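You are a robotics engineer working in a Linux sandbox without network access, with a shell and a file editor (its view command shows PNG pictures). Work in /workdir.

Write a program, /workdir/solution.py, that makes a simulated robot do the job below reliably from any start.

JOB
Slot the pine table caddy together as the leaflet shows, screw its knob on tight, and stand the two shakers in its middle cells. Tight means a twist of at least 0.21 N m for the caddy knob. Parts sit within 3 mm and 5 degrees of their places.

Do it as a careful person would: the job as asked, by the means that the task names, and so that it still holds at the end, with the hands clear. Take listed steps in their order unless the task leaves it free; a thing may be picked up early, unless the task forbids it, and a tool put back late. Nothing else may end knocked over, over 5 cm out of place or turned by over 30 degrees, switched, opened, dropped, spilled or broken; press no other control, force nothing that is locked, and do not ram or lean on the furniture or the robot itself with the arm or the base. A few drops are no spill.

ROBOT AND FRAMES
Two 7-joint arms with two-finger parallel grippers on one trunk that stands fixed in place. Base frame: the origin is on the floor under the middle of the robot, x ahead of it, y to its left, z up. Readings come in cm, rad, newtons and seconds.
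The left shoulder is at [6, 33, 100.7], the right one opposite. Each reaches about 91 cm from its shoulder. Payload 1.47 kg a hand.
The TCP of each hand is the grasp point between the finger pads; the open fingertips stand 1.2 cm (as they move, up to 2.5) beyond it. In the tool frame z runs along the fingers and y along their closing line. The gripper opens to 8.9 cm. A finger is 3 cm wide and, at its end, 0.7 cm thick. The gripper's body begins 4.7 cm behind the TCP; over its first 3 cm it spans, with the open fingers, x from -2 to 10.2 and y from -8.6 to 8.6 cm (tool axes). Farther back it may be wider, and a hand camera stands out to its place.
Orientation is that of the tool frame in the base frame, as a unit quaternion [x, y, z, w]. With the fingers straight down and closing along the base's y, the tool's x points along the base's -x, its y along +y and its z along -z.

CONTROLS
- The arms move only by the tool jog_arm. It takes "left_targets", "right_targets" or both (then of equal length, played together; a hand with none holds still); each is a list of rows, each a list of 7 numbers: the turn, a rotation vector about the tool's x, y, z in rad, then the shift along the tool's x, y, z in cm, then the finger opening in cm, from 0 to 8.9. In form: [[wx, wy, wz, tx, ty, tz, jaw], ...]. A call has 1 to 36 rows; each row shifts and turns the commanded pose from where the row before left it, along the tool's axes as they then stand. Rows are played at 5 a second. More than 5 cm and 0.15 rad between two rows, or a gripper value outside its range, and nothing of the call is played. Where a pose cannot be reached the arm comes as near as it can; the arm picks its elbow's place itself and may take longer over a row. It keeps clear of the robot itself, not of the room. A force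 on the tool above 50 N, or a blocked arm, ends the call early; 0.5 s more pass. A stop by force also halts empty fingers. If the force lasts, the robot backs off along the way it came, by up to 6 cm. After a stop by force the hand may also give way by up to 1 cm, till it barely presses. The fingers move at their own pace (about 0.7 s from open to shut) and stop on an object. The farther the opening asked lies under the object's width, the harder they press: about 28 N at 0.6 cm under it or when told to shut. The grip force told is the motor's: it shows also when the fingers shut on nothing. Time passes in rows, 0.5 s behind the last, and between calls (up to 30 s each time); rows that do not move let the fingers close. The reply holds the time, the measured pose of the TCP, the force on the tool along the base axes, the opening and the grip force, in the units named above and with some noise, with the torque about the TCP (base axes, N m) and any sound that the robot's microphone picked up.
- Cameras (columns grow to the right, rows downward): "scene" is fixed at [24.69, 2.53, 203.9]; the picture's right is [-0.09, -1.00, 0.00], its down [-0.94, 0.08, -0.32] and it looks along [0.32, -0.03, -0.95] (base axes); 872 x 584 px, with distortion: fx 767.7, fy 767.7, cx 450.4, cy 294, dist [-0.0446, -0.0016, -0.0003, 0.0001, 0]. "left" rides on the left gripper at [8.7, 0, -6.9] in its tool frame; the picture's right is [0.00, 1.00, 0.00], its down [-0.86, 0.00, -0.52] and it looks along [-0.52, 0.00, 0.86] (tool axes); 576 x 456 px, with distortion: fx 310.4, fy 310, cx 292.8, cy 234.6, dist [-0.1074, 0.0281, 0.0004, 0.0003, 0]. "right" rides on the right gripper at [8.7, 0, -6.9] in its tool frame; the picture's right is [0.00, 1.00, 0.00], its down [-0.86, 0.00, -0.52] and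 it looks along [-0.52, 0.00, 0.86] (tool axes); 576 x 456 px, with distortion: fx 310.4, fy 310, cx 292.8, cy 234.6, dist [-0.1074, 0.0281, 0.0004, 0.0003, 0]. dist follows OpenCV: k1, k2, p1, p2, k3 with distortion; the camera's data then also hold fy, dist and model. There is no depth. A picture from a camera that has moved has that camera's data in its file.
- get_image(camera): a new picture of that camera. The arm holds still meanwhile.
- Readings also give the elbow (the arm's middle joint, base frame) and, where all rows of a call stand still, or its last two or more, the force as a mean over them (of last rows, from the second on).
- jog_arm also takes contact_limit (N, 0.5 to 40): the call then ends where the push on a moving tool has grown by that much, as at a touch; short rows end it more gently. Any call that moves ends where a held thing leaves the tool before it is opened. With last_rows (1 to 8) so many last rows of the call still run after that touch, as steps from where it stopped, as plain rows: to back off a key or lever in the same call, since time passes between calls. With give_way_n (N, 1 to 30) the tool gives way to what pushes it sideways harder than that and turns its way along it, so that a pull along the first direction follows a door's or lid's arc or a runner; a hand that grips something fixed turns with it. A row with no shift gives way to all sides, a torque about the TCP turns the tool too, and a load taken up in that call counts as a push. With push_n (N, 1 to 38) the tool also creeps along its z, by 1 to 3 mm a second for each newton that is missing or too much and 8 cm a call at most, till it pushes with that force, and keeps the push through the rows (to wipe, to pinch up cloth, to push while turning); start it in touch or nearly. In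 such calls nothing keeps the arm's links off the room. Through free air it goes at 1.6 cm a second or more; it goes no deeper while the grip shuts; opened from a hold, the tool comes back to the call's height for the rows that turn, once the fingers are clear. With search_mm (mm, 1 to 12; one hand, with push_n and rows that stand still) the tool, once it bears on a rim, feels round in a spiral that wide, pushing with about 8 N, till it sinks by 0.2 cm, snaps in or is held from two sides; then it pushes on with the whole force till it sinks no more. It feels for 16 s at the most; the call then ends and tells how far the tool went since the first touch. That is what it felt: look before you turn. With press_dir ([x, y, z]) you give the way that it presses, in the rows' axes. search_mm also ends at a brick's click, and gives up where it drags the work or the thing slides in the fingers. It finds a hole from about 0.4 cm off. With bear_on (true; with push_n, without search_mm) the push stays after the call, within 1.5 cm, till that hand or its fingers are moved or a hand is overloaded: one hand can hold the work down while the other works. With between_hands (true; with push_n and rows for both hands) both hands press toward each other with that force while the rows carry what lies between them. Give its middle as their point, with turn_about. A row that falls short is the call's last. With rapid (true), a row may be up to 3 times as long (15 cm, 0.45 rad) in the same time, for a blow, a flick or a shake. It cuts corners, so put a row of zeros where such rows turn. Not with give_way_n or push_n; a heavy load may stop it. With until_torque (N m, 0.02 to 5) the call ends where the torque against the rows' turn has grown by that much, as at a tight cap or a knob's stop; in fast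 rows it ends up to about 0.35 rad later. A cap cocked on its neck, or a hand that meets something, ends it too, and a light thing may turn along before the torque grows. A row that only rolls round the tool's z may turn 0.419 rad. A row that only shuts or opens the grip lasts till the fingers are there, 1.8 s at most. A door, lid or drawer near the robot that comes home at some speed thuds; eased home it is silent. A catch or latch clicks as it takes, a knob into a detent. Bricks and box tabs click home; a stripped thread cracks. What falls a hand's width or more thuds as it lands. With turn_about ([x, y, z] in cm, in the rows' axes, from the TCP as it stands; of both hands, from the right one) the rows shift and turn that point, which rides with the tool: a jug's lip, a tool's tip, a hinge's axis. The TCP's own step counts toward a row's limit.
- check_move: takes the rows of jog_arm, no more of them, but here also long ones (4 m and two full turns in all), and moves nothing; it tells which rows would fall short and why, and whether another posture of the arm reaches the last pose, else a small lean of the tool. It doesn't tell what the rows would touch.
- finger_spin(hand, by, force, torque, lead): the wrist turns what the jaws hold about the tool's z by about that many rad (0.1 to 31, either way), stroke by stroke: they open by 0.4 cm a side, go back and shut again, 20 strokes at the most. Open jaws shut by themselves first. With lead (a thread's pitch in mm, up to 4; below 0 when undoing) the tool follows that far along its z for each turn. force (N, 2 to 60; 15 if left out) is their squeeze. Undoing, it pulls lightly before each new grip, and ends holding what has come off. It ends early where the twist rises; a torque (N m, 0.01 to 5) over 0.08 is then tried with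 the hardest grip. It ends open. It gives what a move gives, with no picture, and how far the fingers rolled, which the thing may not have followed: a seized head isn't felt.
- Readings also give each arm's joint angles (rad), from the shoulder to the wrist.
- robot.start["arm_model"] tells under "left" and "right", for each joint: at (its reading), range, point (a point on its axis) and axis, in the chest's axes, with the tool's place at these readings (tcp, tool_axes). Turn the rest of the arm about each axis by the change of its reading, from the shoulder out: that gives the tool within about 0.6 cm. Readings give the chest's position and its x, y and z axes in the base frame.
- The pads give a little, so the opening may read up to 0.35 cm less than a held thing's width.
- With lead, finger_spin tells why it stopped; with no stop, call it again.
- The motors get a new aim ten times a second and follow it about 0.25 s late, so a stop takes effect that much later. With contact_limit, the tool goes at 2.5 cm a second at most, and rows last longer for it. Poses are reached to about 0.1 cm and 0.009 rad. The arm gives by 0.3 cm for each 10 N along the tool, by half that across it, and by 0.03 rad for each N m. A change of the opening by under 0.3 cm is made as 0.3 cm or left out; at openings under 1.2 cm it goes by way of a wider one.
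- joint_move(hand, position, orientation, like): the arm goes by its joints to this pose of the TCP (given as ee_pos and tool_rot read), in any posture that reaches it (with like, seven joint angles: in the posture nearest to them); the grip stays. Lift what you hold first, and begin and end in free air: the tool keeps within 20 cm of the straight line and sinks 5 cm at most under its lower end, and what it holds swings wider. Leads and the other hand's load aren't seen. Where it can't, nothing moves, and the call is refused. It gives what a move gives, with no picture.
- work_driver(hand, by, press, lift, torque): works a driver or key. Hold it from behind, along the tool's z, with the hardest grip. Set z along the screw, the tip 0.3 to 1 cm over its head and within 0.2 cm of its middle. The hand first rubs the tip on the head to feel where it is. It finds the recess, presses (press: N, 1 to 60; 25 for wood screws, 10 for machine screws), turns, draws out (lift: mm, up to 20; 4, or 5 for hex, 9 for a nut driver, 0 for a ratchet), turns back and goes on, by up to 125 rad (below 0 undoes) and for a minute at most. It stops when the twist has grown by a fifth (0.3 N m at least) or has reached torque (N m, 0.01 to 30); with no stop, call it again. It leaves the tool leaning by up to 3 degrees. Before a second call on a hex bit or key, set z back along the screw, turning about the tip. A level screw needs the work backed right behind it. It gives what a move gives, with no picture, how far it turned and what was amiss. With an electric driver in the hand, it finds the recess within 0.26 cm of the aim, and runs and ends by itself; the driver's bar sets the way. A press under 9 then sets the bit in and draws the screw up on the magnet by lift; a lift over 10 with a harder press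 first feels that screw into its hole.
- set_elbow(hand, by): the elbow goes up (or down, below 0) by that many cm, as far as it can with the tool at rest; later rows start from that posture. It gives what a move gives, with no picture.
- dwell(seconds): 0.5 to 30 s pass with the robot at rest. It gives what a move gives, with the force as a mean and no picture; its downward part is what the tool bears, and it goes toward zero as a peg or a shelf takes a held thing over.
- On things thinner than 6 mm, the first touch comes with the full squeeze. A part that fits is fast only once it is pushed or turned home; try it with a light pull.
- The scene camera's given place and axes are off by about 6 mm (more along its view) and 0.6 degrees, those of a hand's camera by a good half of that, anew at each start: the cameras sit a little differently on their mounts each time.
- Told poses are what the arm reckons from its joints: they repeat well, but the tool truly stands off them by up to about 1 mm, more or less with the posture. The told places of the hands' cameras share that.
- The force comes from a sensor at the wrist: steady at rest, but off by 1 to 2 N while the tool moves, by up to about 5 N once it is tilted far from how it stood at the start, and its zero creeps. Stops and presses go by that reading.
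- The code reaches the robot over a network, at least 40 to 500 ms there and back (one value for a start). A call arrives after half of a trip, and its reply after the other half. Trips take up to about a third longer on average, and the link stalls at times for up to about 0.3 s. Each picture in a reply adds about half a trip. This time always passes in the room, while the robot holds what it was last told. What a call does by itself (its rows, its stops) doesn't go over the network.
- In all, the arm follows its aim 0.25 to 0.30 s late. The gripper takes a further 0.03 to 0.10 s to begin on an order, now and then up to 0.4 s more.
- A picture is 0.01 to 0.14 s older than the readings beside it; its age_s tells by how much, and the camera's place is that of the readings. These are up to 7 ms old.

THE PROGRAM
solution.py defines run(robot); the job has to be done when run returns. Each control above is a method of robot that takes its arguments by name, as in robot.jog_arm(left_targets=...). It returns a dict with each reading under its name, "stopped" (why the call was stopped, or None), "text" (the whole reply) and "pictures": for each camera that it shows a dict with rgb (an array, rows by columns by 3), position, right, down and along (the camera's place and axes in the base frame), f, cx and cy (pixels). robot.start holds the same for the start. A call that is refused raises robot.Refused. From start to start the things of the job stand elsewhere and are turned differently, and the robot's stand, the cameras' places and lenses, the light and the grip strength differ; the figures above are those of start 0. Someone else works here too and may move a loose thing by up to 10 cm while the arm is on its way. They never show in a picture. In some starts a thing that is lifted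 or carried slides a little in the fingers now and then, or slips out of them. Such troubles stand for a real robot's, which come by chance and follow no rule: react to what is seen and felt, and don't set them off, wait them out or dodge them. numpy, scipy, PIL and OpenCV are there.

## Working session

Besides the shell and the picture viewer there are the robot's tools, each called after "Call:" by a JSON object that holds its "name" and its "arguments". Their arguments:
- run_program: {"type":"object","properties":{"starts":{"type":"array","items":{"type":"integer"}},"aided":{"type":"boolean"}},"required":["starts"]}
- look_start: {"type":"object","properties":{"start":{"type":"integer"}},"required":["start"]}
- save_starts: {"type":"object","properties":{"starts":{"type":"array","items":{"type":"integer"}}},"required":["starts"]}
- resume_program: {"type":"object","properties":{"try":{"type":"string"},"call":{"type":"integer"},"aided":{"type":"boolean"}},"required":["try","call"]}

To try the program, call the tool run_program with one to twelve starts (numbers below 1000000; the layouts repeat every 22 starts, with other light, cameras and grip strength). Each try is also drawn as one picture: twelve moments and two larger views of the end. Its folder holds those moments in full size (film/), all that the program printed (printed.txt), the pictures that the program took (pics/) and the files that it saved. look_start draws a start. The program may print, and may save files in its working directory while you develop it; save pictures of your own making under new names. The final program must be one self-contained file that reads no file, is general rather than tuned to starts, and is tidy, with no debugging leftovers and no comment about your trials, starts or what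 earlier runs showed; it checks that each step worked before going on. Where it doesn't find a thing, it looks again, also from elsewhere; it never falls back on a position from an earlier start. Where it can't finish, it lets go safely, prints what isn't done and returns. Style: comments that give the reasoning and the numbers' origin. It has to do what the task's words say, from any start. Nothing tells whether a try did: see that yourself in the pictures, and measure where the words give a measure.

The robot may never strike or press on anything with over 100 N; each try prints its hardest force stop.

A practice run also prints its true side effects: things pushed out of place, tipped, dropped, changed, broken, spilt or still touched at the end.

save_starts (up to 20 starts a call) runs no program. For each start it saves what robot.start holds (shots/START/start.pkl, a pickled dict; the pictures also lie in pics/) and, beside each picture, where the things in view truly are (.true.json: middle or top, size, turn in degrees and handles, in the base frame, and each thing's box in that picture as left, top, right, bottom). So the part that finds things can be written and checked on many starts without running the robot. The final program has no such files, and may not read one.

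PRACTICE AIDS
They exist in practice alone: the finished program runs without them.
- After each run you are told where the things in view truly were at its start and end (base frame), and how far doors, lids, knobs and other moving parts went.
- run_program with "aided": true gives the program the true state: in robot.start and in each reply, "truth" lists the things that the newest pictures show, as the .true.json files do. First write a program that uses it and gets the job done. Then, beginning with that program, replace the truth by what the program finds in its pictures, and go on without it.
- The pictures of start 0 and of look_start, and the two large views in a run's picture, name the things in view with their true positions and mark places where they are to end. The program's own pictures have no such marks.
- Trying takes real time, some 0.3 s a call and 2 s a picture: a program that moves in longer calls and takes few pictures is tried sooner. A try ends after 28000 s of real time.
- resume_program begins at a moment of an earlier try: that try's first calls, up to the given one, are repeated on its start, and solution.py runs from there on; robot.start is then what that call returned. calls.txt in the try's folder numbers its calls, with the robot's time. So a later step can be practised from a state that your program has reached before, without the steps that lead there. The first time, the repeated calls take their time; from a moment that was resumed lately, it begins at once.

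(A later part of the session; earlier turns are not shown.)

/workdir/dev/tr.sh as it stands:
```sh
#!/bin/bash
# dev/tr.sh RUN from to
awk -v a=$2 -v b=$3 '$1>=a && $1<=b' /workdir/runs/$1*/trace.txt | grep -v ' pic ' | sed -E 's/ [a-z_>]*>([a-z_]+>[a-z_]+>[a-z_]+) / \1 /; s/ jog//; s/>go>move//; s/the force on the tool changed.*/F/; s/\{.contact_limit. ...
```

Call:
{"name": "run_program", "arguments": {"starts": [23,25,27,29,32,34,36,39,40,43], "aided": true}}

```text
start 23: the program ran to its end; ended at 735 s after 377 calls; force stops 0; side effects: none; picture: runs/017_start23/film.png
truly, at the start (base frame, cm): caddy floor middle [71.9, 3.8, 79.7], turned 85.0 degrees; side rail middle [69.5, 27.6, 78.0], turned 0.0 degrees; side rail middle [69.6, 21.6, 78.0], turned 0.0 degrees; cross board middle [75.4, -15.7, 78.2], turned 0.0 degrees; cross board middle [75.4, -20.9, 78.2], turned 0.0 degrees; cross board middle [75.5, -26.1, 78.2], turned 0.0 degrees; cross board middle [75.5, -31.3, 78.2], turned 0.0 degrees; middle rail middle [69.5, 33.6, 78.8], turned 0.0 degrees; salt shaker middle [63.3, -14.8, 79.5], turned 9.0 degrees; pepper shaker middle [68.2, -43.0, 75.4], turned -152.0 degrees; caddy knob middle [50.6, -10.6, 74.9], turned -158.0 degrees
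truly, at the end (base frame, cm): caddy floor middle [63.5, 6.2, 79.7], turned 91.0 degrees; side rail middle [70.2, 6.4, 77.9], turned -89.0 degrees; side rail middle [56.6, 6.1, 77.9], turned -89.0 degrees; cross board middle [63.2, 16.5, 79.1], turned 1.0 degrees; cross board middle [63.4, 9.7, 79.1], turned 1.0 degrees; cross board middle [63.5, 2.9, 79.1], turned 1.0 degrees; cross board middle [63.7, -4.0, 79.1], turned 1.0 degrees; middle rail middle [63.4, 6.2, 79.7], turned -89.0 degrees; salt shaker middle [66.9, 6.3, 80.9], turned 53.0 degrees; pepper shaker middle [59.8, 6.2, 80.9], turned -27.0 degrees; caddy knob middle [63.5, 6.2, 86.9], turned -86.0 degrees; long board rack middle [69.5, 27.6, 75.7], turned -90.0 degrees; short board rack middle [75.5, -23.6, 75.7], turned -90.0 degrees
377 The caddy is done.
time 734.5 calls 378

start 25: the program ran to its end; ended at 767 s after 378 calls; force stops 0; side effects: none; picture: runs/017_start25/film.png
truly, at the start (base frame, cm): caddy floor middle [74.1, -0.4, 79.7], turned -90.0 degrees; side rail middle [69.1, 25.6, 78.0], turned 0.0 degrees; side rail middle [69.1, 19.6, 78.0], turned 0.0 degrees; cross board middle [74.6, -17.8, 78.2], turned 0.0 degrees; cross board middle [74.6, -23.0, 78.2], turned 0.0 degrees; cross board middle [74.6, -28.2, 78.2], turned 0.0 degrees; cross board middle [74.6, -33.4, 78.2], turned 0.0 degrees; middle rail middle [69.1, 31.6, 78.8], turned 0.0 degrees; salt shaker middle [60.1, -12.6, 79.5], turned 130.0 degrees; pepper shaker middle [56.0, -35.5, 79.5], turned 107.0 degrees; caddy knob middle [57.7, -27.0, 76.1], turned -4.0 degrees
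truly, at the end (base frame, cm): caddy floor middle [62.0, 4.2, 79.7], turned -91.0 degrees; side rail middle [68.8, 4.2, 77.9], turned -91.0 degrees; side rail middle [55.2, 4.3, 77.9], turned -91.0 degrees; cross board middle [62.1, 14.5, 79.1], turned 0.0 degrees; cross board middle [62.0, 7.7, 79.1], turned 0.0 degrees; cross board middle [61.9, 0.9, 79.1], turned 0.0 degrees; cross board middle [61.8, -6.0, 79.1], turned 0.0 degrees; middle rail middle [62.0, 4.2, 79.7], turned -91.0 degrees; salt shaker middle [58.5, 4.3, 80.9], turned 177.0 degrees; pepper shaker middle [65.5, 4.3, 80.9], turned 85.0 degrees; caddy knob middle [62.0, 4.2, 86.9], turned 85.0 degrees; long board rack middle [69.1, 25.6, 75.7], turned -90.0 degrees; short board rack middle [74.6, -25.6, 75.7], turned -90.0 degrees
106 slot in cross board 1: the cross board slipped out of the fingers
228 put the knob on the post: the knob slipped out of the fingers
378 The caddy is done.
time 767.3 calls 379

start 27: the program ran to its end; ended at 1032 s after 457 calls; force stops 0; side effects: none; picture: runs/017_start27/film.png
truly, at the start (base frame, cm): caddy floor middle [75.2, 17.7, 79.7], turned -8.0 degrees; side rail middle [68.9, 38.8, 78.0], turned -1.0 degrees; side rail middle [68.8, 32.8, 78.0], turned -1.0 degrees; cross board middle [73.5, -4.7, 78.2], turned -1.0 degrees; cross board middle [73.4, -9.9, 78.2], turned -1.0 degrees; cross board middle [73.3, -15.1, 78.2], turned -1.0 degrees; cross board middle [73.2, -20.3, 78.2], turned -1.0 degrees; middle rail middle [69.0, 44.8, 78.8], turned -1.0 degrees; salt shaker middle [70.4, 3.3, 79.5], turned -150.0 degrees; pepper shaker middle [55.1, -0.9, 79.5], turned 167.0 degrees; caddy knob middle [51.9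, -30.1, 74.9], turned -42.0 degrees; short board rack middle [73.4, -12.5, 75.7], turned -91.0 degrees
truly, at the end (base frame, cm): caddy floor middle [61.1, 11.0, 79.7], turned -91.0 degrees; side rail middle [67.9, 10.8, 77.9], turned -91.0 degrees; side rail middle [54.3, 11.1, 77.9], turned -91.0 degrees; cross board middle [61.3, 21.1, 79.1], turned -1.0 degrees; cross board middle [61.2, 14.4, 79.1], turned -1.0 degrees; cross board middle [61.0, 7.5, 79.1], turned -1.0 degrees; cross board middle [60.9, 0.7, 79.1], turned -1.0 degrees; middle rail middle [61.1, 10.9, 79.7], turned -91.0 degrees; salt shaker middle [64.8, 53.4, 78.3], turned -129.0 degrees; pepper shaker middle [58.9, -9.4, 79.5], turned 167.0 degrees; caddy knob middle [61.1, 11.0, 87.5], turned -75.0 degrees; long board rack middle [68.9, 38.8, 75.7], turned -91.0 degrees
241 put the knob on the post: the knob sits 0.5 cm off its place
297 put the knob on the post: the knob couldn't be taken
350 put the knob on the post: the knob couldn't be taken
403 put the knob on the post: the knob couldn't be taken
455 put the knob on the post: the knob couldn't be taken
457 Not done: put the knob on the post; screw the knob tight; stand shaker 1 in its cell; stand shaker 2 in its cell
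time 1031.5 calls 458

start 29: the program ran to its end; ended at 970 s after 430 calls; force stops 0; side effects: none; picture: runs/017_start29/film.png
truly, at the start (base frame, cm): caddy floor middle [71.7, 13.5, 79.7], turned -2.0 degrees; side rail middle [69.8, 35.3, 78.0], turned 0.0 degrees; side rail middle [69.8, 29.3, 78.0], turned 0.0 degrees; cross board middle [75.5, -8.0, 78.2], turned 0.0 degrees; cross board middle [75.6, -13.2, 78.2], turned 0.0 degrees; cross board middle [75.6, -18.4, 78.2], turned 0.0 degrees; cross board middle [75.6, -23.6, 78.2], turned 0.0 degrees; middle rail middle [69.8, 41.3, 78.8], turned 0.0 degrees; salt shaker middle [59.2, -5.8, 79.5], turned -11.0 degrees; pepper shaker middle [62.4, -18.9, 79.5], turned 83.0 degrees; caddy knob middle [62.3, -24.9, 76.1], turned -60.0 degrees; short board rack middle [75.6, -15.8, 75.7], turned -90.0 degrees
truly, at the end (base frame, cm): caddy floor middle [62.5, 10.1, 79.7], turned -90.0 degrees; side rail middle [69.4, 10.2, 77.9], turned -90.0 degrees; side rail middle [55.8, 10.2, 77.9], turned -90.0 degrees; cross board middle [62.5, 20.4, 79.1], turned 0.0 degrees; cross board middle [62.5, 13.6, 79.1], turned 0.0 degrees; cross board middle [62.6, 6.8, 79.1], turned 0.0 degrees; cross board middle [62.7, 0.0, 79.1], turned 0.0 degrees; middle rail middle [62.5, 10.2, 79.7], turned -89.0 degrees; salt shaker middle [59.2, -5.8, 79.5], turned -11.0 degrees; pepper shaker middle [63.1, -19.0, 79.5], turned 96.0 degrees; caddy knob middle [62.3, -25.0, 76.1], turned -60.0 degrees; long board rack middle [69.8, 35.3, 75.7], turned -90.0 degrees
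234 put the knob on the post: the knob couldn't be taken
282 put the knob on the post: the knob couldn't be taken
330 put the knob on the post: the knob couldn't be taken
378 put the knob on the post: the knob couldn't be taken
426 put the knob on the post: the knob couldn't be taken
430 Not done: put the knob on the post; screw the knob tight; stand shaker 1 in its cell; stand shaker 2 in its cell
time 969.3 calls 431

start 32: the program ran to its end; ended at 567 s after 268 calls; force stops 0; side effects: none; picture: runs/017_start32/film.png
truly, at the start (base frame, cm): caddy floor middle [74.1, 14.4, 79.7], turned -92.0 degrees; side rail middle [69.8, 40.5, 78.0], turned -2.0 degrees; side rail middle [69.7, 34.5, 78.0], turned -2.0 degrees; cross board middle [74.1, -3.0, 78.2], turned -2.0 degrees; cross board middle [74.0, -8.2, 78.2], turned -2.0 degrees; cross board middle [73.9, -13.4, 78.2], turned -2.0 degrees; cross board middle [73.7, -18.6, 78.2], turned -2.0 degrees; middle rail middle [70.0, 46.5, 78.8], turned -2.0 degrees; salt shaker middle [60.7, -1.7, 79.5], turned 11.0 degrees; pepper shaker middle [57.9, -10.2, 79.5], turned 121.0 degrees; caddy knob middle [55.6, 17.7, 76.1], turned 120.0 degrees
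truly, at the end (base frame, cm): caddy floor middle [61.8, 13.3, 79.7], turned -91.0 degrees; side rail middle [68.6, 13.1, 77.9], turned -92.0 degrees; side rail middle [55.0, 13.5, 77.9], turned -92.0 degrees; cross board middle [62.1, 23.5, 79.1], turned -1.0 degrees; cross board middle [61.9, 16.7, 79.1], turned -2.0 degrees; cross board middle [61.7, 9.9, 79.1], turned -1.0 degrees; cross board middle [61.6, 3.1, 79.1], turned -1.0 degrees; middle rail middle [61.8, 13.3, 79.7], turned -92.0 degrees; salt shaker middle [68.6, 55.1, 78.3], turned 71.0 degrees; pepper shaker middle [57.9, -10.2, 79.5], turned 121.0 degrees; caddy knob middle [59.3, 59.8, 74.9], turned 180.0 degrees; long board rack middle [69.8, 40.5, 75.7], turned -92.0 degrees
227 put the knob on the post: the right hand didn't arrive: it fell short
235 put the knob on the post: the right hand didn't arrive: it fell short
244 put the knob on the post: the right hand didn't arrive: it fell short
252 put the knob on the post: the right hand didn't arrive: it fell short
261 put the knob on the post: the right hand didn't arrive: it fell short
268 Not done: put the knob on the post; screw the knob tight; stand shaker 1 in its cell; stand shaker 2 in its cell
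time 567.3 calls 269

start 34: the program ran to its end; ended at 868 s after 438 calls; force stops 0; side effects: none; picture: runs/017_start34/film.png
truly, at the start (base frame, cm): caddy floor middle [74.0, 9.0, 79.7], turned -90.0 degrees; side rail middle [69.0, 35.0, 78.0], turned 0.0 degrees; side rail middle [69.0, 29.0, 78.0], turned 0.0 degrees; cross board middle [74.5, -8.4, 78.2], turned 0.0 degrees; cross board middle [74.5, -13.6, 78.2], turned 0.0 degrees; cross board middle [74.5, -18.8, 78.2], turned 0.0 degrees; cross board middle [74.5, -24.0, 78.2], turned 0.0 degrees; middle rail middle [69.0, 41.0, 78.8], turned 0.0 degrees; salt shaker middle [59.7, -1.4, 79.5], turned -142.0 degrees; pepper shaker middle [65.7, -30.5, 78.3], turned -33.0 degrees; caddy knob middle [56.3, -23.6, 76.1], turned 118.0 degrees; short board rack middle [74.5, -16.2, 75.7], turned -90.0 degrees
truly, at the end (base frame, cm): caddy floor middle [62.0, 8.2, 79.7], turned -90.0 degrees; side rail middle [68.8, 8.1, 77.9], turned -90.0 degrees; side rail middle [55.2, 8.2, 77.9], turned -90.0 degrees; cross board middle [62.1, 18.4, 79.1], turned 0.0 degrees; cross board middle [62.0, 11.6, 79.1], turned 0.0 degrees; cross board middle [62.0, 4.8, 79.1], turned 0.0 degrees; cross board middle [62.0, -2.0, 79.1], turned 0.0 degrees; middle rail middle [62.0, 8.2, 79.7], turned -91.0 degrees; salt shaker middle [65.5, 8.1, 80.9], turned -119.0 degrees; pepper shaker middle [58.4, 8.2, 80.9], turned -58.0 degrees; caddy knob middle [62.0, 8.2, 86.9], turned -96.0 degrees; long board rack middle [69.0, 35.0, 75.7], turned -90.0 degrees
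239 put the knob on the post: the knob stops 1.1 cm above its place
276 put the knob on the post: the knob stops 1.0 cm above its place
438 The caddy is done.
time 867.8 calls 439

start 36: the program ran to its end; ended at 288 s after 160 calls; force stops 0; side effects: none; picture: runs/017_start36/film.png
truly, at the start (base frame, cm): caddy floor middle [65.8, 9.3, 79.7], turned -87.0 degrees; side rail middle [69.0, 35.0, 78.0], turned 0.0 degrees; side rail middle [69.0, 29.0, 78.0], turned 0.0 degrees; cross board middle [74.5, -8.4, 78.2], turned 0.0 degrees; cross board middle [74.5, -13.6, 78.2], turned 0.0 degrees; cross board middle [74.5, -18.8, 78.2], turned 0.0 degrees; cross board middle [74.5, -24.0, 78.2], turned 0.0 degrees; middle rail middle [69.0, 41.0, 78.8], turned 0.0 degrees; salt shaker middle [59.0, -11.0, 79.5], turned -90.0 degrees; pepper shaker middle [59.0, -26.2, 79.5], turned 46.0 degrees; caddy knob middle [51.3, -18.5, 75.6], turned -140.0 degrees
truly, at the end (base frame, cm): caddy floor middle [61.6, 8.5, 79.7], turned -90.0 degrees; side rail middle [68.4, 8.4, 77.9], turned -90.0 degrees; side rail middle [55.7, 15.1, 76.5], turned -79.0 degrees; cross board middle [74.5, -8.4, 78.2], turned 0.0 degrees; cross board middle [74.5, -13.6, 78.2], turned 0.0 degrees; cross board middle [74.5, -18.8, 78.2], turned 0.0 degrees; cross board middle [74.5, -24.0, 78.2], turned 0.0 degrees; middle rail middle [69.0, 41.0, 78.8], turned 0.0 degrees; salt shaker middle [59.0, -11.0, 79.5], turned -90.0 degrees; pepper shaker middle [59.0, -26.2, 79.5], turned 46.0 degrees; caddy knob middle [51.5, -18.3, 75.5], turned -143.0 degrees; long board rack middle [69.0, 35.0, 75.7], turned -90.0 degrees
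70 slot in side rail 2: the side rail slipped out of the fingers
92 slot in side rail 2: the side rail is nowhere to be seen
115 slot in side rail 2: the side rail is nowhere to be seen
136 slot in side rail 2: the side rail is nowhere to be seen
158 slot in side rail 2: the side rail is nowhere to be seen
160 Not done: slot in side rail 2; slot in cross board 1; slot in cross board 2; slot in cross board 3; slot in cross board 4; slot in the middle rail; put the knob on the post; screw the knob tight; stand shaker 1 in its cell; stand shaker 2 in its cell
time 287.8 calls 161

start 39: the program ran to its end; ended at 736 s after 386 calls; force stops 0; side effects: none; picture: runs/017_start39/film.png
truly, at the start (base frame, cm): caddy floor middle [74.8, 14.3, 79.7], turned -7.0 degrees; side rail middle [71.1, 35.2, 78.0], turned -2.0 degrees; side rail middle [70.9, 29.2, 78.0], turned -2.0 degrees; cross board middle [75.0, -8.4, 78.2], turned -2.0 degrees; cross board middle [74.8, -13.6, 78.2], turned -2.0 degrees; cross board middle [74.6, -18.8, 78.2], turned -2.0 degrees; cross board middle [74.4, -24.0, 78.2], turned -2.0 degrees; middle rail middle [71.3, 41.2, 78.8], turned -2.0 degrees; salt shaker middle [60.8, 0.3, 79.5], turned 65.0 degrees; pepper shaker middle [77.0, -33.1, 78.3], turned 103.0 degrees; caddy knob middle [58.3, 19.7, 76.1], turned 57.0 degrees
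truly, at the end (base frame, cm): caddy floor middle [62.8, 7.9, 79.7], turned -92.0 degrees; side rail middle [69.6, 7.7, 77.9], turned -92.0 degrees; side rail middle [56.0, 8.2, 77.9], turned -92.0 degrees; cross board middle [63.2, 18.2, 79.1], turned -2.0 degrees; cross board middle [62.9, 11.4, 79.1], turned -2.0 degrees; cross board middle [62.7, 4.6, 79.1], turned -2.0 degrees; cross board middle [62.4, -2.2, 79.1], turned -2.0 degrees; middle rail middle [62.8, 8.0, 79.7], turned -92.0 degrees; salt shaker middle [66.3, 7.9, 80.9], turned 111.0 degrees; pepper shaker middle [59.3, 8.1, 80.9], turned 97.0 degrees; caddy knob middle [62.8, 7.9, 86.9], turned 83.0 degrees; long board rack middle [71.1, 35.2, 75.7], turned -92.0 degrees
45 lay the caddy floor ready: the knob slipped out of the fingers
386 The caddy is done.
time 735.4 calls 387

start 40: the program ran to its end; ended at 685 s after 353 calls; force stops 0; side effects: none; picture: runs/017_start40/film.png
truly, at the start (base frame, cm): caddy floor middle [65.3, 3.2, 79.7], turned -1.0 degrees; side rail middle [71.1, 34.1, 78.0], turned -2.0 degrees; side rail middle [70.9, 28.1, 78.0], turned -2.0 degrees; cross board middle [75.0, -9.5, 78.2], turned -2.0 degrees; cross board middle [74.8, -14.7, 78.2], turned -2.0 degrees; cross board middle [74.6, -19.9, 78.2], turned -2.0 degrees; cross board middle [74.4, -25.1, 78.2], turned -2.0 degrees; middle rail middle [71.3, 40.1, 78.8], turned -2.0 degrees; salt shaker middle [59.4, -11.5, 79.5], turned -92.0 degrees; pepper shaker middle [54.1, -20.5, 79.5], turned -145.0 degrees; caddy knob middle [61.9, -26.9, 76.1], turned 9.0 degrees; short board rack middle [74.7, -17.3, 75.7], turned -92.0 degrees
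truly, at the end (base frame, cm): caddy floor middle [62.9, 8.2, 79.7], turned 88.0 degrees; side rail middle [69.7, 8.0, 77.9], turned -92.0 degrees; side rail middle [56.1, 8.4, 77.9], turned -92.0 degrees; cross board middle [62.5, -2.0, 79.1], turned -2.0 degrees; cross board middle [62.8, 4.8, 79.1], turned -2.0 degrees; cross board middle [63.0, 11.6, 79.1], turned -2.0 degrees; cross board middle [63.3, 18.4, 79.1], turned -2.0 degrees; middle rail middle [62.9, 8.1, 79.7], turned -92.0 degrees; salt shaker middle [59.3, 8.3, 80.9], turned -144.0 degrees; pepper shaker middle [66.4, 8.1, 80.9], turned -106.0 degrees; caddy knob middle [62.9, 8.2, 86.9], turned -78.0 degrees; long board rack middle [71.1, 34.1, 75.7], turned -92.0 degrees
353 The caddy is done.
time 685.0 calls 354

start 43: the program ran to its end; ended at 724 s after 351 calls; force stops 0; side effects: none; picture: runs/017_start43/film.png
truly, at the start (base frame, cm): caddy floor middle [74.4, 9.9, 79.7], turned 6.0 degrees; side rail middle [68.3, 35.5, 78.0], turned 0.0 degrees; side rail middle [68.3, 29.5, 78.0], turned 0.0 degrees; cross board middle [73.6, -7.9, 78.2], turned 0.0 degrees; cross board middle [73.6, -13.1, 78.2], turned 0.0 degrees; cross board middle [73.6, -18.3, 78.2], turned 0.0 degrees; cross board middle [73.6, -23.5, 78.2], turned 0.0 degrees; middle rail middle [68.3, 41.5, 78.8], turned 0.0 degrees; salt shaker middle [59.3, -3.9, 79.5], turned 171.0 degrees; pepper shaker middle [57.1, -25.8, 79.5], turned 12.0 degrees; caddy knob middle [53.0, -20.0, 76.1], turned 174.0 degrees
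truly, at the end (base frame, cm): caddy floor middle [60.8, 8.2, 79.7], turned 89.0 degrees; side rail middle [67.6, 8.1, 77.9], turned -91.0 degrees; side rail middle [54.0, 8.2, 77.9], turned -91.0 degrees; cross board middle [60.8, 18.4, 79.1], turned 0.0 degrees; cross board middle [60.8, 11.6, 79.1], turned 0.0 degrees; cross board middle [60.7, 4.8, 79.1], turned 0.0 degrees; cross board middle [60.7, -2.0, 79.1], turned 0.0 degrees; middle rail middle [60.7, 8.2, 79.7], turned -90.0 degrees; salt shaker middle [57.3, 8.2, 80.9], turned -173.0 degrees; pepper shaker middle [64.3, 8.2, 80.9], turned 33.0 degrees; caddy knob middle [60.8, 8.2, 86.9], turned -102.0 degrees; long board rack middle [68.3, 35.5, 75.7], turned -90.0 degrees
351 The caddy is done.
time 724.0 calls 352
```

```bash
cd /workdir; sed -n '20,34p' /tmp/mon.txt; cat /tmp/batch_c.txt | cut -c1-170
```

```text
root         1  0.2  0.3  65792 13592 ?        S<Ll 06:45   0:49 /process_api --firecracker-init --addr 0.0.0.0:2024 --max-ws-buffer-size 32768 --bloc
11:41:14
Mem:            3984         881        2923          13         402        3103
USER       PID %CPU %MEM    VSZ   RSS TTY      STAT START   TIME COMMAND
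root         1  0.2  0.3  65792 13592 ?        S<Ll 06:45   0:49 /process_api --firecracker-init --addr 0.0.0.0:2024 --max-ws-buffer-size 32768 --bloc
11:42:14
Mem:            3984         918        2888          13         400        3066
USER       PID %CPU %MEM    VSZ   RSS TTY      STAT START   TIME COMMAND
13 END torque 0.31 t 611 jm 5 in caddy 10 [array([ 0.  , -3.55,  1.4 ]), array([0.01, 3.53, 1.4 ])]
14 END torque 0.31 t 559 jm 4 in caddy 10 [array([ 0.01, -3.55,  1.4 ]), array([0.01, 3.54, 1.4 ])]
15 END torque 0.32 t 629 jm 9 in caddy 10 [array([0.02, 3.55, 1.4 ]), array([ 0.01, -3.56,  1.4 ])]
16 END torque 0.31 t 616 jm 5 in caddy 10 [array([-0.02,  3.56,  1.4 ]), array([ 0.02, -3.53,  1.4 ])]
17 END torque 0.31 t 622 jm 6 in caddy 10 [array([-0.03,  3.52,  1.4 ]), array([ 0.02, -3.54,  1.4 ])]
18 END torque 0.31 t 586 jm 8 in caddy 10 [array([-0.02,  3.55,  1.4 ]), array([ 0.01, -3.52,  1.4 ])]
19 END torque 0.31 t 626 jm 9 in caddy 10 [array([ 0.01, -3.56,  1.4 ]), array([-0.  ,  3.52,  1.4 ])]
put the knob on the post: there is no way to put the knob aside
put the knob on the post: there is no way to put the knob aside
put the knob on the post: there is no way to put the knob aside
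put the knob on the post: there is no way to put the knob aside
put the knob on the post: there is no way to put the knob aside
20 put the knob on the post FAILED t 341 calls 192 pics 72 cpu 77 
20 END torque 0.00 t 346 jm 3 in caddy 7 [array([19.62, -0.38,  0.  ]), array([34.02, -8.49,  0.  ])]
21 END torque 0.31 t 601 jm 7 in caddy 10 [array([-0.02,  3.54,  1.4 ]), array([-0.02, -3.55,  1.4 ])]
```

View /workdir/runs/017_start36/film.png

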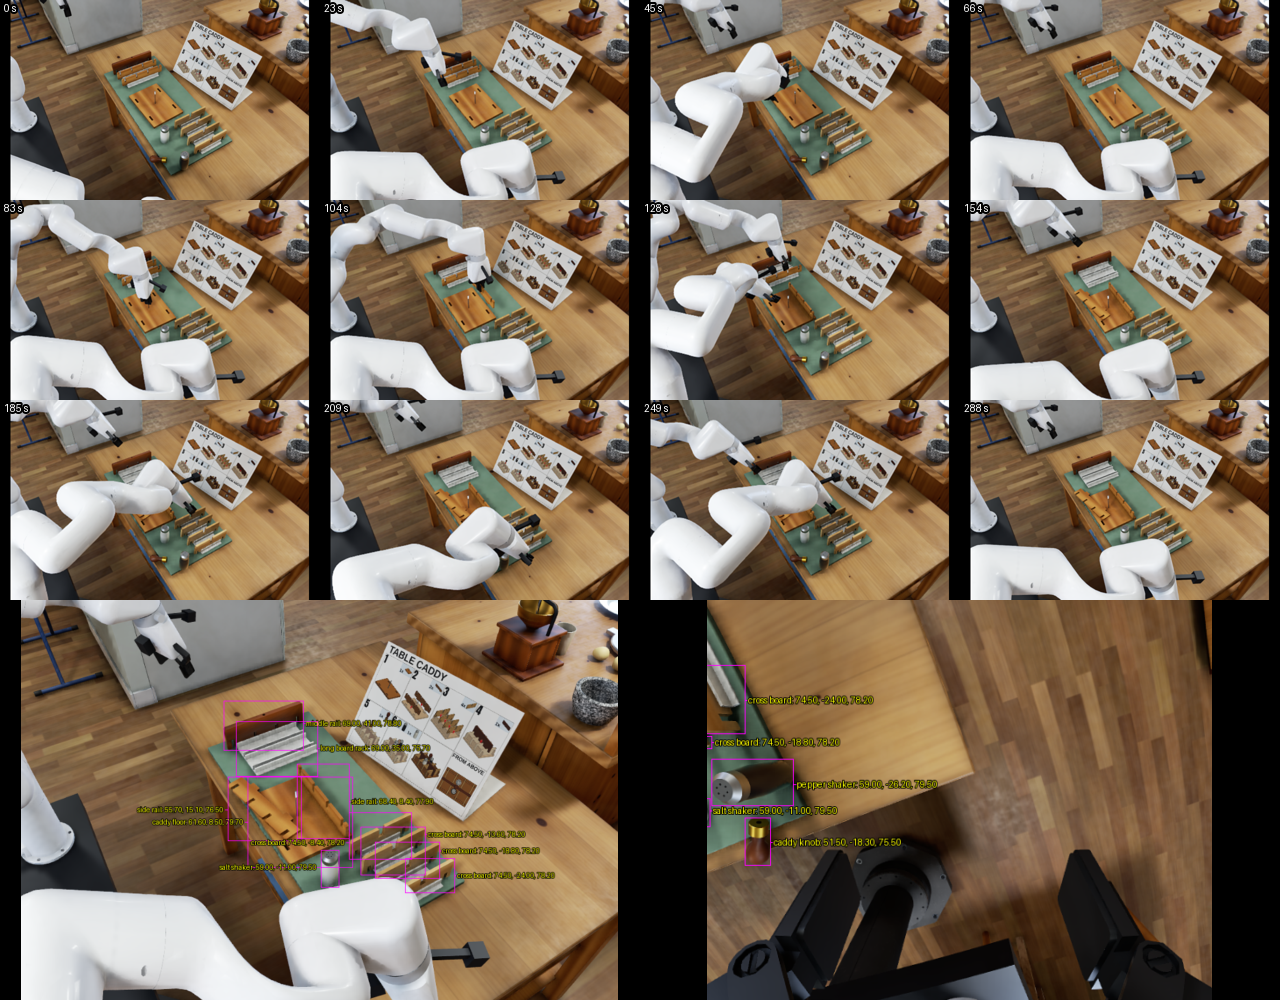

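```bash
cd /workdir; dev/tr.sh 017_start36 62 71; echo; dev/tr.sh 017_start25 100 116; echo; dev/tr.sh 017_start25 222 240; echo;  dev/tr.sh 017_start39 38 47
```

```text
62 t129 l travel  p 68.9 29.0 85.4 g 8.8 F 0.0 -0.1 -0.1 q 0.0 0.5 -0.0 1.6 -0.0 0.7 0.0 
64 t131 l close_on  p 69.0 28.9 85.4 g 3.1 F -0.1 -0.2 -0.2 q 0.0 0.5 -0.0 1.6 0.0 0.7 0.0 
65 t135 l take>close_on>move c6 p 68.9 29.0 80.2 g 3.1 F 0.0 -0.4 0.0 q 0.0 0.6 -0.0 1.7 -0.0 0.6 0.0 
66 t136 l take>close_on>set_jaw  p 68.9 29.0 80.2 g 0.8 F 0.0 -0.6 0.5 q 0.0 0.6 -0.0 1.7 -0.0 0.6 0.0 
67 t138 l close_on  p 68.9 29.0 82.7 g 0.8 F -0.1 -0.3 -0.2 q 0.0 0.5 -0.0 1.7 -0.0 0.6 0.0 
68 t142 r travel  p 49.9 -49.0 100.7 g 8.8 F -0.3 0.2 0.0 q 0.4 -0.2 -0.7 2.2 -0.2 0.8 0.2 
69 t146 l travel  p 56.9 11.7 92.5 g 0.0 F 0.0 -0.4 0.0 q 0.0 0.2 0.3 1.8 0.0 0.9 -1.0 STOP stopped in row 20 (left hand): the held thing left
70 t147 dwe r travel  p 49.9 -49.0 100.7 g 8.8 F -0.4 0.3 -0.1 q 0.4 -0.2 -0.7 2.2 -0.2 0.8 0.2 
70 t147 PRINT slot in side rail 2: the side rail slipped out of the fingers
71 t150 l let_go_of_all>move  p 56.9 11.7 98.0 g 1.4 F -0.1 -0.3 -0.2 q 0.0 0.2 0.3 1.8 0.1 1.0 -1.0 

101 t227 r close_on  p 74.6 -17.8 86.0 g 3.1 F 0.5 0.2 0.5 q 0.0 0.7 0.2 1.4 -0.3 0.6 0.4 
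102 t231 r take>close_on>move c6 p 74.6 -17.8 80.5 g 3.1 F 0.3 0.3 0.7 q 0.0 0.7 0.2 1.5 -0.4 0.5 0.5 
103 t232 r take>close_on>set_jaw  p 74.6 -17.8 80.6 g 0.8 F 0.4 0.6 0.9 q 0.0 0.7 0.2 1.5 -0.4 0.5 0.5 
104 t234 r close_on  p 74.6 -17.8 83.1 g 0.8 F 0.6 0.2 0.2 q 0.0 0.7 0.2 1.5 -0.4 0.5 0.5 
105 t235 r travel  p 74.6 -17.9 91.3 g 0.0 F 0.3 0.4 0.5 q 0.0 0.6 0.2 1.4 -0.3 0.7 0.4 STOP stopped in row 4 (right hand): the held thing left
106 t237 dwe r travel  p 74.6 -17.9 91.3 g 0.0 F 0.5 0.2 0.7 q 0.0 0.6 0.2 1.4 -0.3 0.7 0.4 
106 t237 PRINT slot in cross board 1: the cross board slipped out of the fingers
107 t239 r let_go_of_all>move  p 74.6 -17.9 96.8 g 1.4 F 0.4 0.2 0.5 q 0.0 0.5 0.2 1.3 -0.3 0.8 0.4 
108 t241 r let_go_of_all>set_jaw  p 74.6 -17.9 96.8 g 8.8 F 0.3 0.2 0.6 q 0.0 0.5 0.2 1.3 -0.3 0.8 0.4 
109 t243 joi l travel>swing_over>swing_to  p 56.2 18.5 107.2 g 8.8 F -0.6 0.9 0.3 q 0.3 -0.2 0.0 2.1 -0.2 0.6 0.4 
110 t244 l travel  p 56.2 18.6 107.3 g 8.8 F -0.5 1.2 0.4 q 0.3 -0.2 0.0 2.1 -0.2 0.6 0.4 
112 t247 r travel  p 56.2 -22.3 107.3 g 8.8 F 0.5 0.4 0.7 q -0.0 -0.2 0.2 2.2 -0.0 0.6 0.2 
114 t252 l travel  p 50.0 49.0 100.7 g 8.8 F -0.3 0.4 0.4 q 0.0 -0.2 -0.3 2.2 -0.1 0.8 0.0 
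115 t255 r travel  p 76.2 -17.7 85.8 g 8.8 F 0.7 0.1 0.8 q 0.0 0.7 0.2 1.4 -0.3 0.6 0.4 

223 t455 l close_on  p 54.2 -26.7 82.6 g 5.2 F -0.7 1.1 0.3 q 1.0 1.0 -0.1 1.0 -0.4 0.8 -1.9 
224 t458 l take>close_on>move c6 p 54.2 -26.6 78.2 g 5.2 F -0.3 1.4 0.5 q 1.0 1.1 -0.1 1.0 -0.4 0.7 -1.9 
225 t460 l take>close_on>set_jaw  p 54.2 -26.6 78.2 g 3.0 F -0.4 1.6 0.5 q 1.0 1.1 -0.1 1.0 -0.4 0.7 -1.9 
226 t462 l close_on  p 54.2 -26.6 80.7 g 3.0 F -0.4 1.3 -0.4 q 1.0 1.0 -0.0 1.0 -0.4 0.8 -1.9 
227 t466 l travel  p 58.5 -10.1 94.0 g 0.0 F 0.4 0.3 0.3 q 0.5 0.8 0.1 0.8 0.1 1.4 -2.0 STOP stopped in row 18 (left hand): the held thing left
228 t468 dwe r travel  p 50.0 -49.0 100.7 g 8.8 F 0.0 0.4 1.0 q 0.5 -0.3 -0.8 2.2 -0.3 0.9 0.2 
228 t468 PRINT put the knob on the post: the knob slipped out of the fingers
229 t470 l let_go_of_all>move  p 58.5 -10.1 99.5 g 1.4 F 0.2 0.5 0.3 q 0.5 0.8 0.1 0.8 0.1 1.4 -2.0 
230 t472 l let_go_of_all>set_jaw  p 58.5 -10.1 99.5 g 8.8 F 0.0 0.5 0.3 q 0.5 0.8 0.1 0.8 0.1 1.4 -2.0 
231 t477 l travel  p 56.0 18.5 107.3 g 8.8 F -0.7 1.3 0.6 q 0.3 -0.2 0.0 2.1 -0.2 0.6 0.5 
233 t480 r travel  p 56.2 -22.3 107.2 g 8.8 F -0.1 0.4 0.9 q 0.7 -0.2 -0.4 2.1 -0.3 0.7 0.5 
235 t486 l travel  p 49.9 48.9 100.7 g 8.8 F -0.3 0.7 0.2 q 0.1 -0.2 -0.4 2.2 -0.1 0.8 0.1 
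236 t488 r travel  p 63.8 -12.9 107.2 g 8.8 F 0.1 0.3 0.6 q 0.5 0.6 -0.4 0.8 0.3 1.7 0.2 
237 t491 r travel  p 63.9 -12.9 82.3 g 8.8 F 0.1 0.5 0.7 q 0.5 0.8 -0.4 1.3 0.3 1.2 0.1 
239 t493 r close_on  p 63.9 -12.9 82.4 g 4.2 F -0.2 0.4 0.5 q 0.6 0.7 -0.4 1.3 0.3 1.2 0.1 
240 t496 r take>close_on>move c6 p 64.0 -12.9 77.9 g 4.2 F 0.1 0.8 0.6 q 0.6 0.8 -0.4 1.3 0.4 1.1 0.1 

38 t92 l travel  p 56.8 17.6 82.4 g 8.8 F -0.7 0.3 0.2 q 0.1 0.3 0.2 2.0 -0.3 0.7 -1.5 
40 t94 l close_on  p 56.7 17.4 82.4 g 5.2 F -0.2 0.4 0.3 q 0.1 0.3 0.2 2.0 -0.3 0.7 -1.5 
41 t97 l take>close_on>move c6 p 56.7 17.4 78.5 g 5.2 F -0.4 0.3 0.1 q 0.1 0.4 0.2 2.0 -0.3 0.6 -1.5 
42 t99 l take>close_on>set_jaw  p 56.7 17.4 78.5 g 3.0 F -0.3 0.4 0.1 q 0.1 0.4 0.1 2.0 -0.4 0.6 -1.5 
43 t100 l close_on  p 56.7 17.3 81.0 g 3.0 F -0.1 0.2 -0.9 q 0.1 0.4 0.2 2.0 -0.3 0.7 -1.5 
44 t102 l travel  p 56.7 17.3 88.4 g 0.0 F -0.2 0.1 0.3 q 0.1 0.2 0.2 1.9 -0.2 0.8 -1.6 STOP stopped in row 5 (left hand): the held thing left 
45 t104 dwe r travel  p 49.8 -48.9 100.8 g 8.8 F -0.2 -0.2 0.0 q -0.1 -0.2 -0.2 2.2 -0.0 0.8 0.0 
45 t104 PRINT lay the caddy floor ready: the knob slipped out of the fingers
46 t106 l let_go_of_all>move  p 56.7 17.3 93.9 g 1.4 F -0.1 0.2 0.1 q 0.1 0.2 0.2 1.8 -0.2 1.0 -1.6 
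47 t107 l let_go_of_all>set_jaw  p 56.7 17.3 93.9 g 8.8 F -0.3 0.1 -0.2 q 0.1 0.2 0.2 1.8 -0.2 1.0 -1.6 
```

```bash
cd /workdir; dev/tr.sh 017_start32 196 229; echo; dev/tr.sh 017_start29 184 204
```

```text
196 t374 joi r travel>swing_over>swing_to  p 49.9 -49.0 100.7 g 8.8 F -0.3 -0.1 -0.2 q -0.3 -0.2 -0.0 2.2 -0.0 0.8 -0.0 
197 t375 r travel  p 50.0 -48.9 100.6 g 8.8 F -0.1 0.0 -0.1 q -0.3 -0.2 -0.0 2.2 -0.0 0.8 0.0 
198 t379 l travel  p 69.9 46.5 87.0 g 8.8 F 0.3 -0.5 0.1 q 0.2 0.6 -0.5 1.5 0.5 0.9 -0.5 
200 t381 l close_on  p 69.9 46.4 87.0 g 3.8 F 0.2 -0.6 0.3 q 0.2 0.6 -0.5 1.5 0.5 0.9 -0.5 
201 t384 l take>close_on>move c6 p 69.8 46.4 81.8 g 3.8 F 0.4 -0.2 0.3 q 0.2 0.7 -0.5 1.5 0.5 0.8 -0.5 
202 t386 l take>close_on>set_jaw  p 69.8 46.4 81.8 g 1.4 F 0.0 0.0 0.1 q 0.1 0.7 -0.5 1.5 0.5 0.8 -0.5 
203 t387 l close_on  p 69.8 46.4 84.2 g 1.4 F 0.2 -0.6 -1.0 q 0.2 0.7 -0.5 1.5 0.5 0.8 -0.5 
204 t393 l travel  p 61.7 13.2 93.5 g 1.4 F 0.5 -0.3 -0.8 q 0.4 0.4 -0.2 1.6 0.2 1.1 -1.4 
205 t394 r travel>swing_over>move  p 50.0 -48.9 103.2 g 8.8 F -0.2 -0.1 -0.5 q -0.3 -0.2 -0.0 2.1 -0.0 0.9 0.0 
206 t397 joi r travel>swing_over>swing_to  p 44.9 7.3 103.1 g 8.8 F -0.6 0.0 -0.3 q 0.7 -0.0 0.1 2.1 -0.7 0.6 1.2 
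207 t399 r travel  p 48.1 11.0 97.4 g 8.8 F -0.3 0.0 -0.4 q 0.7 0.1 0.1 1.9 -0.9 0.6 1.4 
210 t402 l line_up  p 61.8 13.4 91.9 g 1.4 F 0.3 -0.3 -0.9 q 0.4 0.4 -0.2 1.6 0.3 1.0 -1.4 
213 t408 l fit_in>feel>move c5 p 61.8 13.4 85.4 g 1.4 F 0.2 -0.5 -0.8 q 0.4 0.5 -0.2 1.7 0.3 0.9 -1.5 STOP stopped in row 19 (left hand): the force on the to
214 t411 l fit_in>feel>move c5 p 61.8 13.5 82.7 g 1.4 F 0.3 -0.1 0.5 q 0.4 0.5 -0.1 1.7 0.3 0.8 -1.5 STOP stopped in row 11 (left hand): the force on the to
215 t413 l fit_in>release>move  p 61.9 13.5 88.0 g 3.7 F 0.5 -0.4 0.0 q 0.4 0.4 -0.1 1.6 0.3 0.9 -1.5 
216 t415 l fit_in>release>set_jaw  p 61.8 13.5 88.0 g 8.8 F 0.5 -0.3 0.0 q 0.4 0.4 -0.1 1.6 0.3 0.9 -1.5 
218 t415 == slot in the middle rail True
219 t420 l travel  p 61.8 59.8 81.5 g 8.8 F 0.2 -0.5 0.4 q -0.0 0.9 -0.6 1.2 0.4 1.2 -0.6 
221 t422 l close_on  p 62.0 59.7 81.4 g 5.2 F 0.1 -0.4 0.1 q -0.0 0.9 -0.6 1.2 0.4 1.2 -0.6 
222 t426 l take>close_on>move c6 p 61.9 59.7 76.8 g 5.2 F 0.1 -0.5 0.1 q -0.0 0.9 -0.5 1.2 0.4 1.1 -0.6 
223 t427 l take>close_on>set_jaw  p 61.9 59.7 76.8 g 3.0 F 0.2 -0.6 0.4 q -0.0 0.9 -0.5 1.2 0.4 1.1 -0.6 
224 t428 l close_on  p 61.9 59.7 79.4 g 3.0 F 0.1 -0.5 -0.6 q -0.0 0.9 -0.5 1.2 0.4 1.2 -0.6 
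225 t432 r travel  p 49.9 -49.0 100.6 g 8.8 F -0.5 0.3 -0.4 q 0.4 -0.2 -0.7 2.2 -0.2 0.8 0.1 
226 t439 l travel  p 61.5 12.0 93.2 g 3.0 F 0.0 -0.6 -0.7 q 1.3 1.2 -1.1 1.2 -0.1 1.4 1.8 
227 t443 r travel  p 48.4 -16.1 109.7 g 8.8 F -0.7 -0.2 -0.8 q 0.4 -0.3 0.0 2.2 -0.5 0.9 1.1 
227 t443 PRINT put the knob on the post: the right hand didn't arrive: it fell short
228 t448 l travel  p 62.0 59.7 89.8 g 3.0 F 0.5 -0.5 -0.6 q -0.1 0.8 -0.5 1.1 0.2 1.4 -0.5 
229 t452 r travel  p 56.7 33.8 107.4 g 8.8 F -0.9 -0.1 -0.4 q 0.9 0.9 0.3 0.7 -1.0 0.8 1.5 

184 t406 l line_up  p 62.5 10.2 91.9 g 1.4 F -0.6 -0.3 -0.8 q 0.3 0.4 -0.0 1.5 0.2 1.0 -1.3 
185 t411 l fit_in>feel>move c5 p 62.5 10.1 85.4 g 1.4 F -0.5 -0.2 -0.9 q 0.3 0.5 -0.0 1.6 0.2 0.9 -1.3 STOP stopped in row 19 (left hand): the force on the to
186 t412 l fit_in>feel>move c5 p 62.6 10.1 85.4 g 1.4 F -0.5 -0.4 -0.7 q 0.3 0.5 0.0 1.6 0.2 0.9 -1.3 STOP stopped in row 3 (left hand): the force on the too
187 t417 l fit_in>feel>move c12 p 62.6 10.2 82.7 g 1.4 F -2.7 0.6 4.9 q 0.3 0.5 0.0 1.6 0.2 0.8 -1.3 
188 t420 l fit_in>release>move  p 62.5 10.3 87.7 g 3.7 F -0.6 -0.2 0.0 q 0.3 0.5 0.0 1.6 0.2 0.9 -1.3 
189 t422 l fit_in>release>set_jaw  p 62.5 10.3 87.6 g 8.8 F -0.6 -0.2 0.0 q 0.3 0.5 0.0 1.6 0.2 0.9 -1.3 
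191 t422 == slot in the middle rail True
192 t430 l travel  p 49.9 49.0 100.6 g 8.8 F -0.6 -0.4 0.3 q -0.0 -0.2 -0.2 2.2 -0.0 0.8 0.0 
193 t433 r travel  p 63.2 -23.8 97.4 g 8.8 F 0.4 0.1 -0.3 q 0.2 0.3 -0.1 1.5 0.0 1.2 -1.1 
194 t436 r travel  p 63.2 -23.8 82.2 g 8.8 F 0.5 -0.1 -0.3 q 0.2 0.5 -0.1 1.7 0.0 0.8 -1.1 
196 t438 r close_on  p 63.2 -23.6 82.2 g 5.3 F 0.6 -0.4 -0.2 q 0.2 0.5 -0.1 1.7 0.0 0.8 -1.1 
197 t441 r take>close_on>move c6 p 63.3 -23.6 79.3 g 5.3 F 0.3 -0.3 -0.4 q 0.2 0.5 -0.0 1.7 0.0 0.7 -1.1 STOP stopped in row 9 (right hand): the force on the to
198 t443 r take>close_on>move  p 63.2 -23.5 82.2 g 5.3 F 0.2 -0.5 -0.5 q 0.2 0.5 -0.1 1.7 0.0 0.8 -1.1 
199 t447 r travel  p 63.2 -23.6 87.1 g 8.8 F 0.1 0.0 0.0 q 0.2 0.4 -0.0 1.7 0.0 0.9 -1.1 
200 t448 r travel  p 63.2 -23.6 82.5 g 8.8 F 0.3 -0.1 0.1 q 0.2 0.5 -0.0 1.7 0.0 0.8 -1.1 
202 t451 r close_on  p 63.3 -23.6 82.5 g 5.2 F 0.2 0.0 -0.2 q 0.2 0.5 -0.0 1.7 0.0 0.8 -1.1 
203 t454 r take>close_on>move c6 p 63.2 -23.7 79.4 g 5.2 F 0.4 -0.2 -0.1 q 0.2 0.5 -0.0 1.7 0.0 0.8 -1.1 STOP stopped in row 9 (right hand): the force on the to
204 t455 r take>close_on>move  p 63.2 -23.5 82.5 g 5.2 F 0.7 0.4 -0.3 q 0.2 0.5 -0.0 1.7 0.0 0.8 -1.1 
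```

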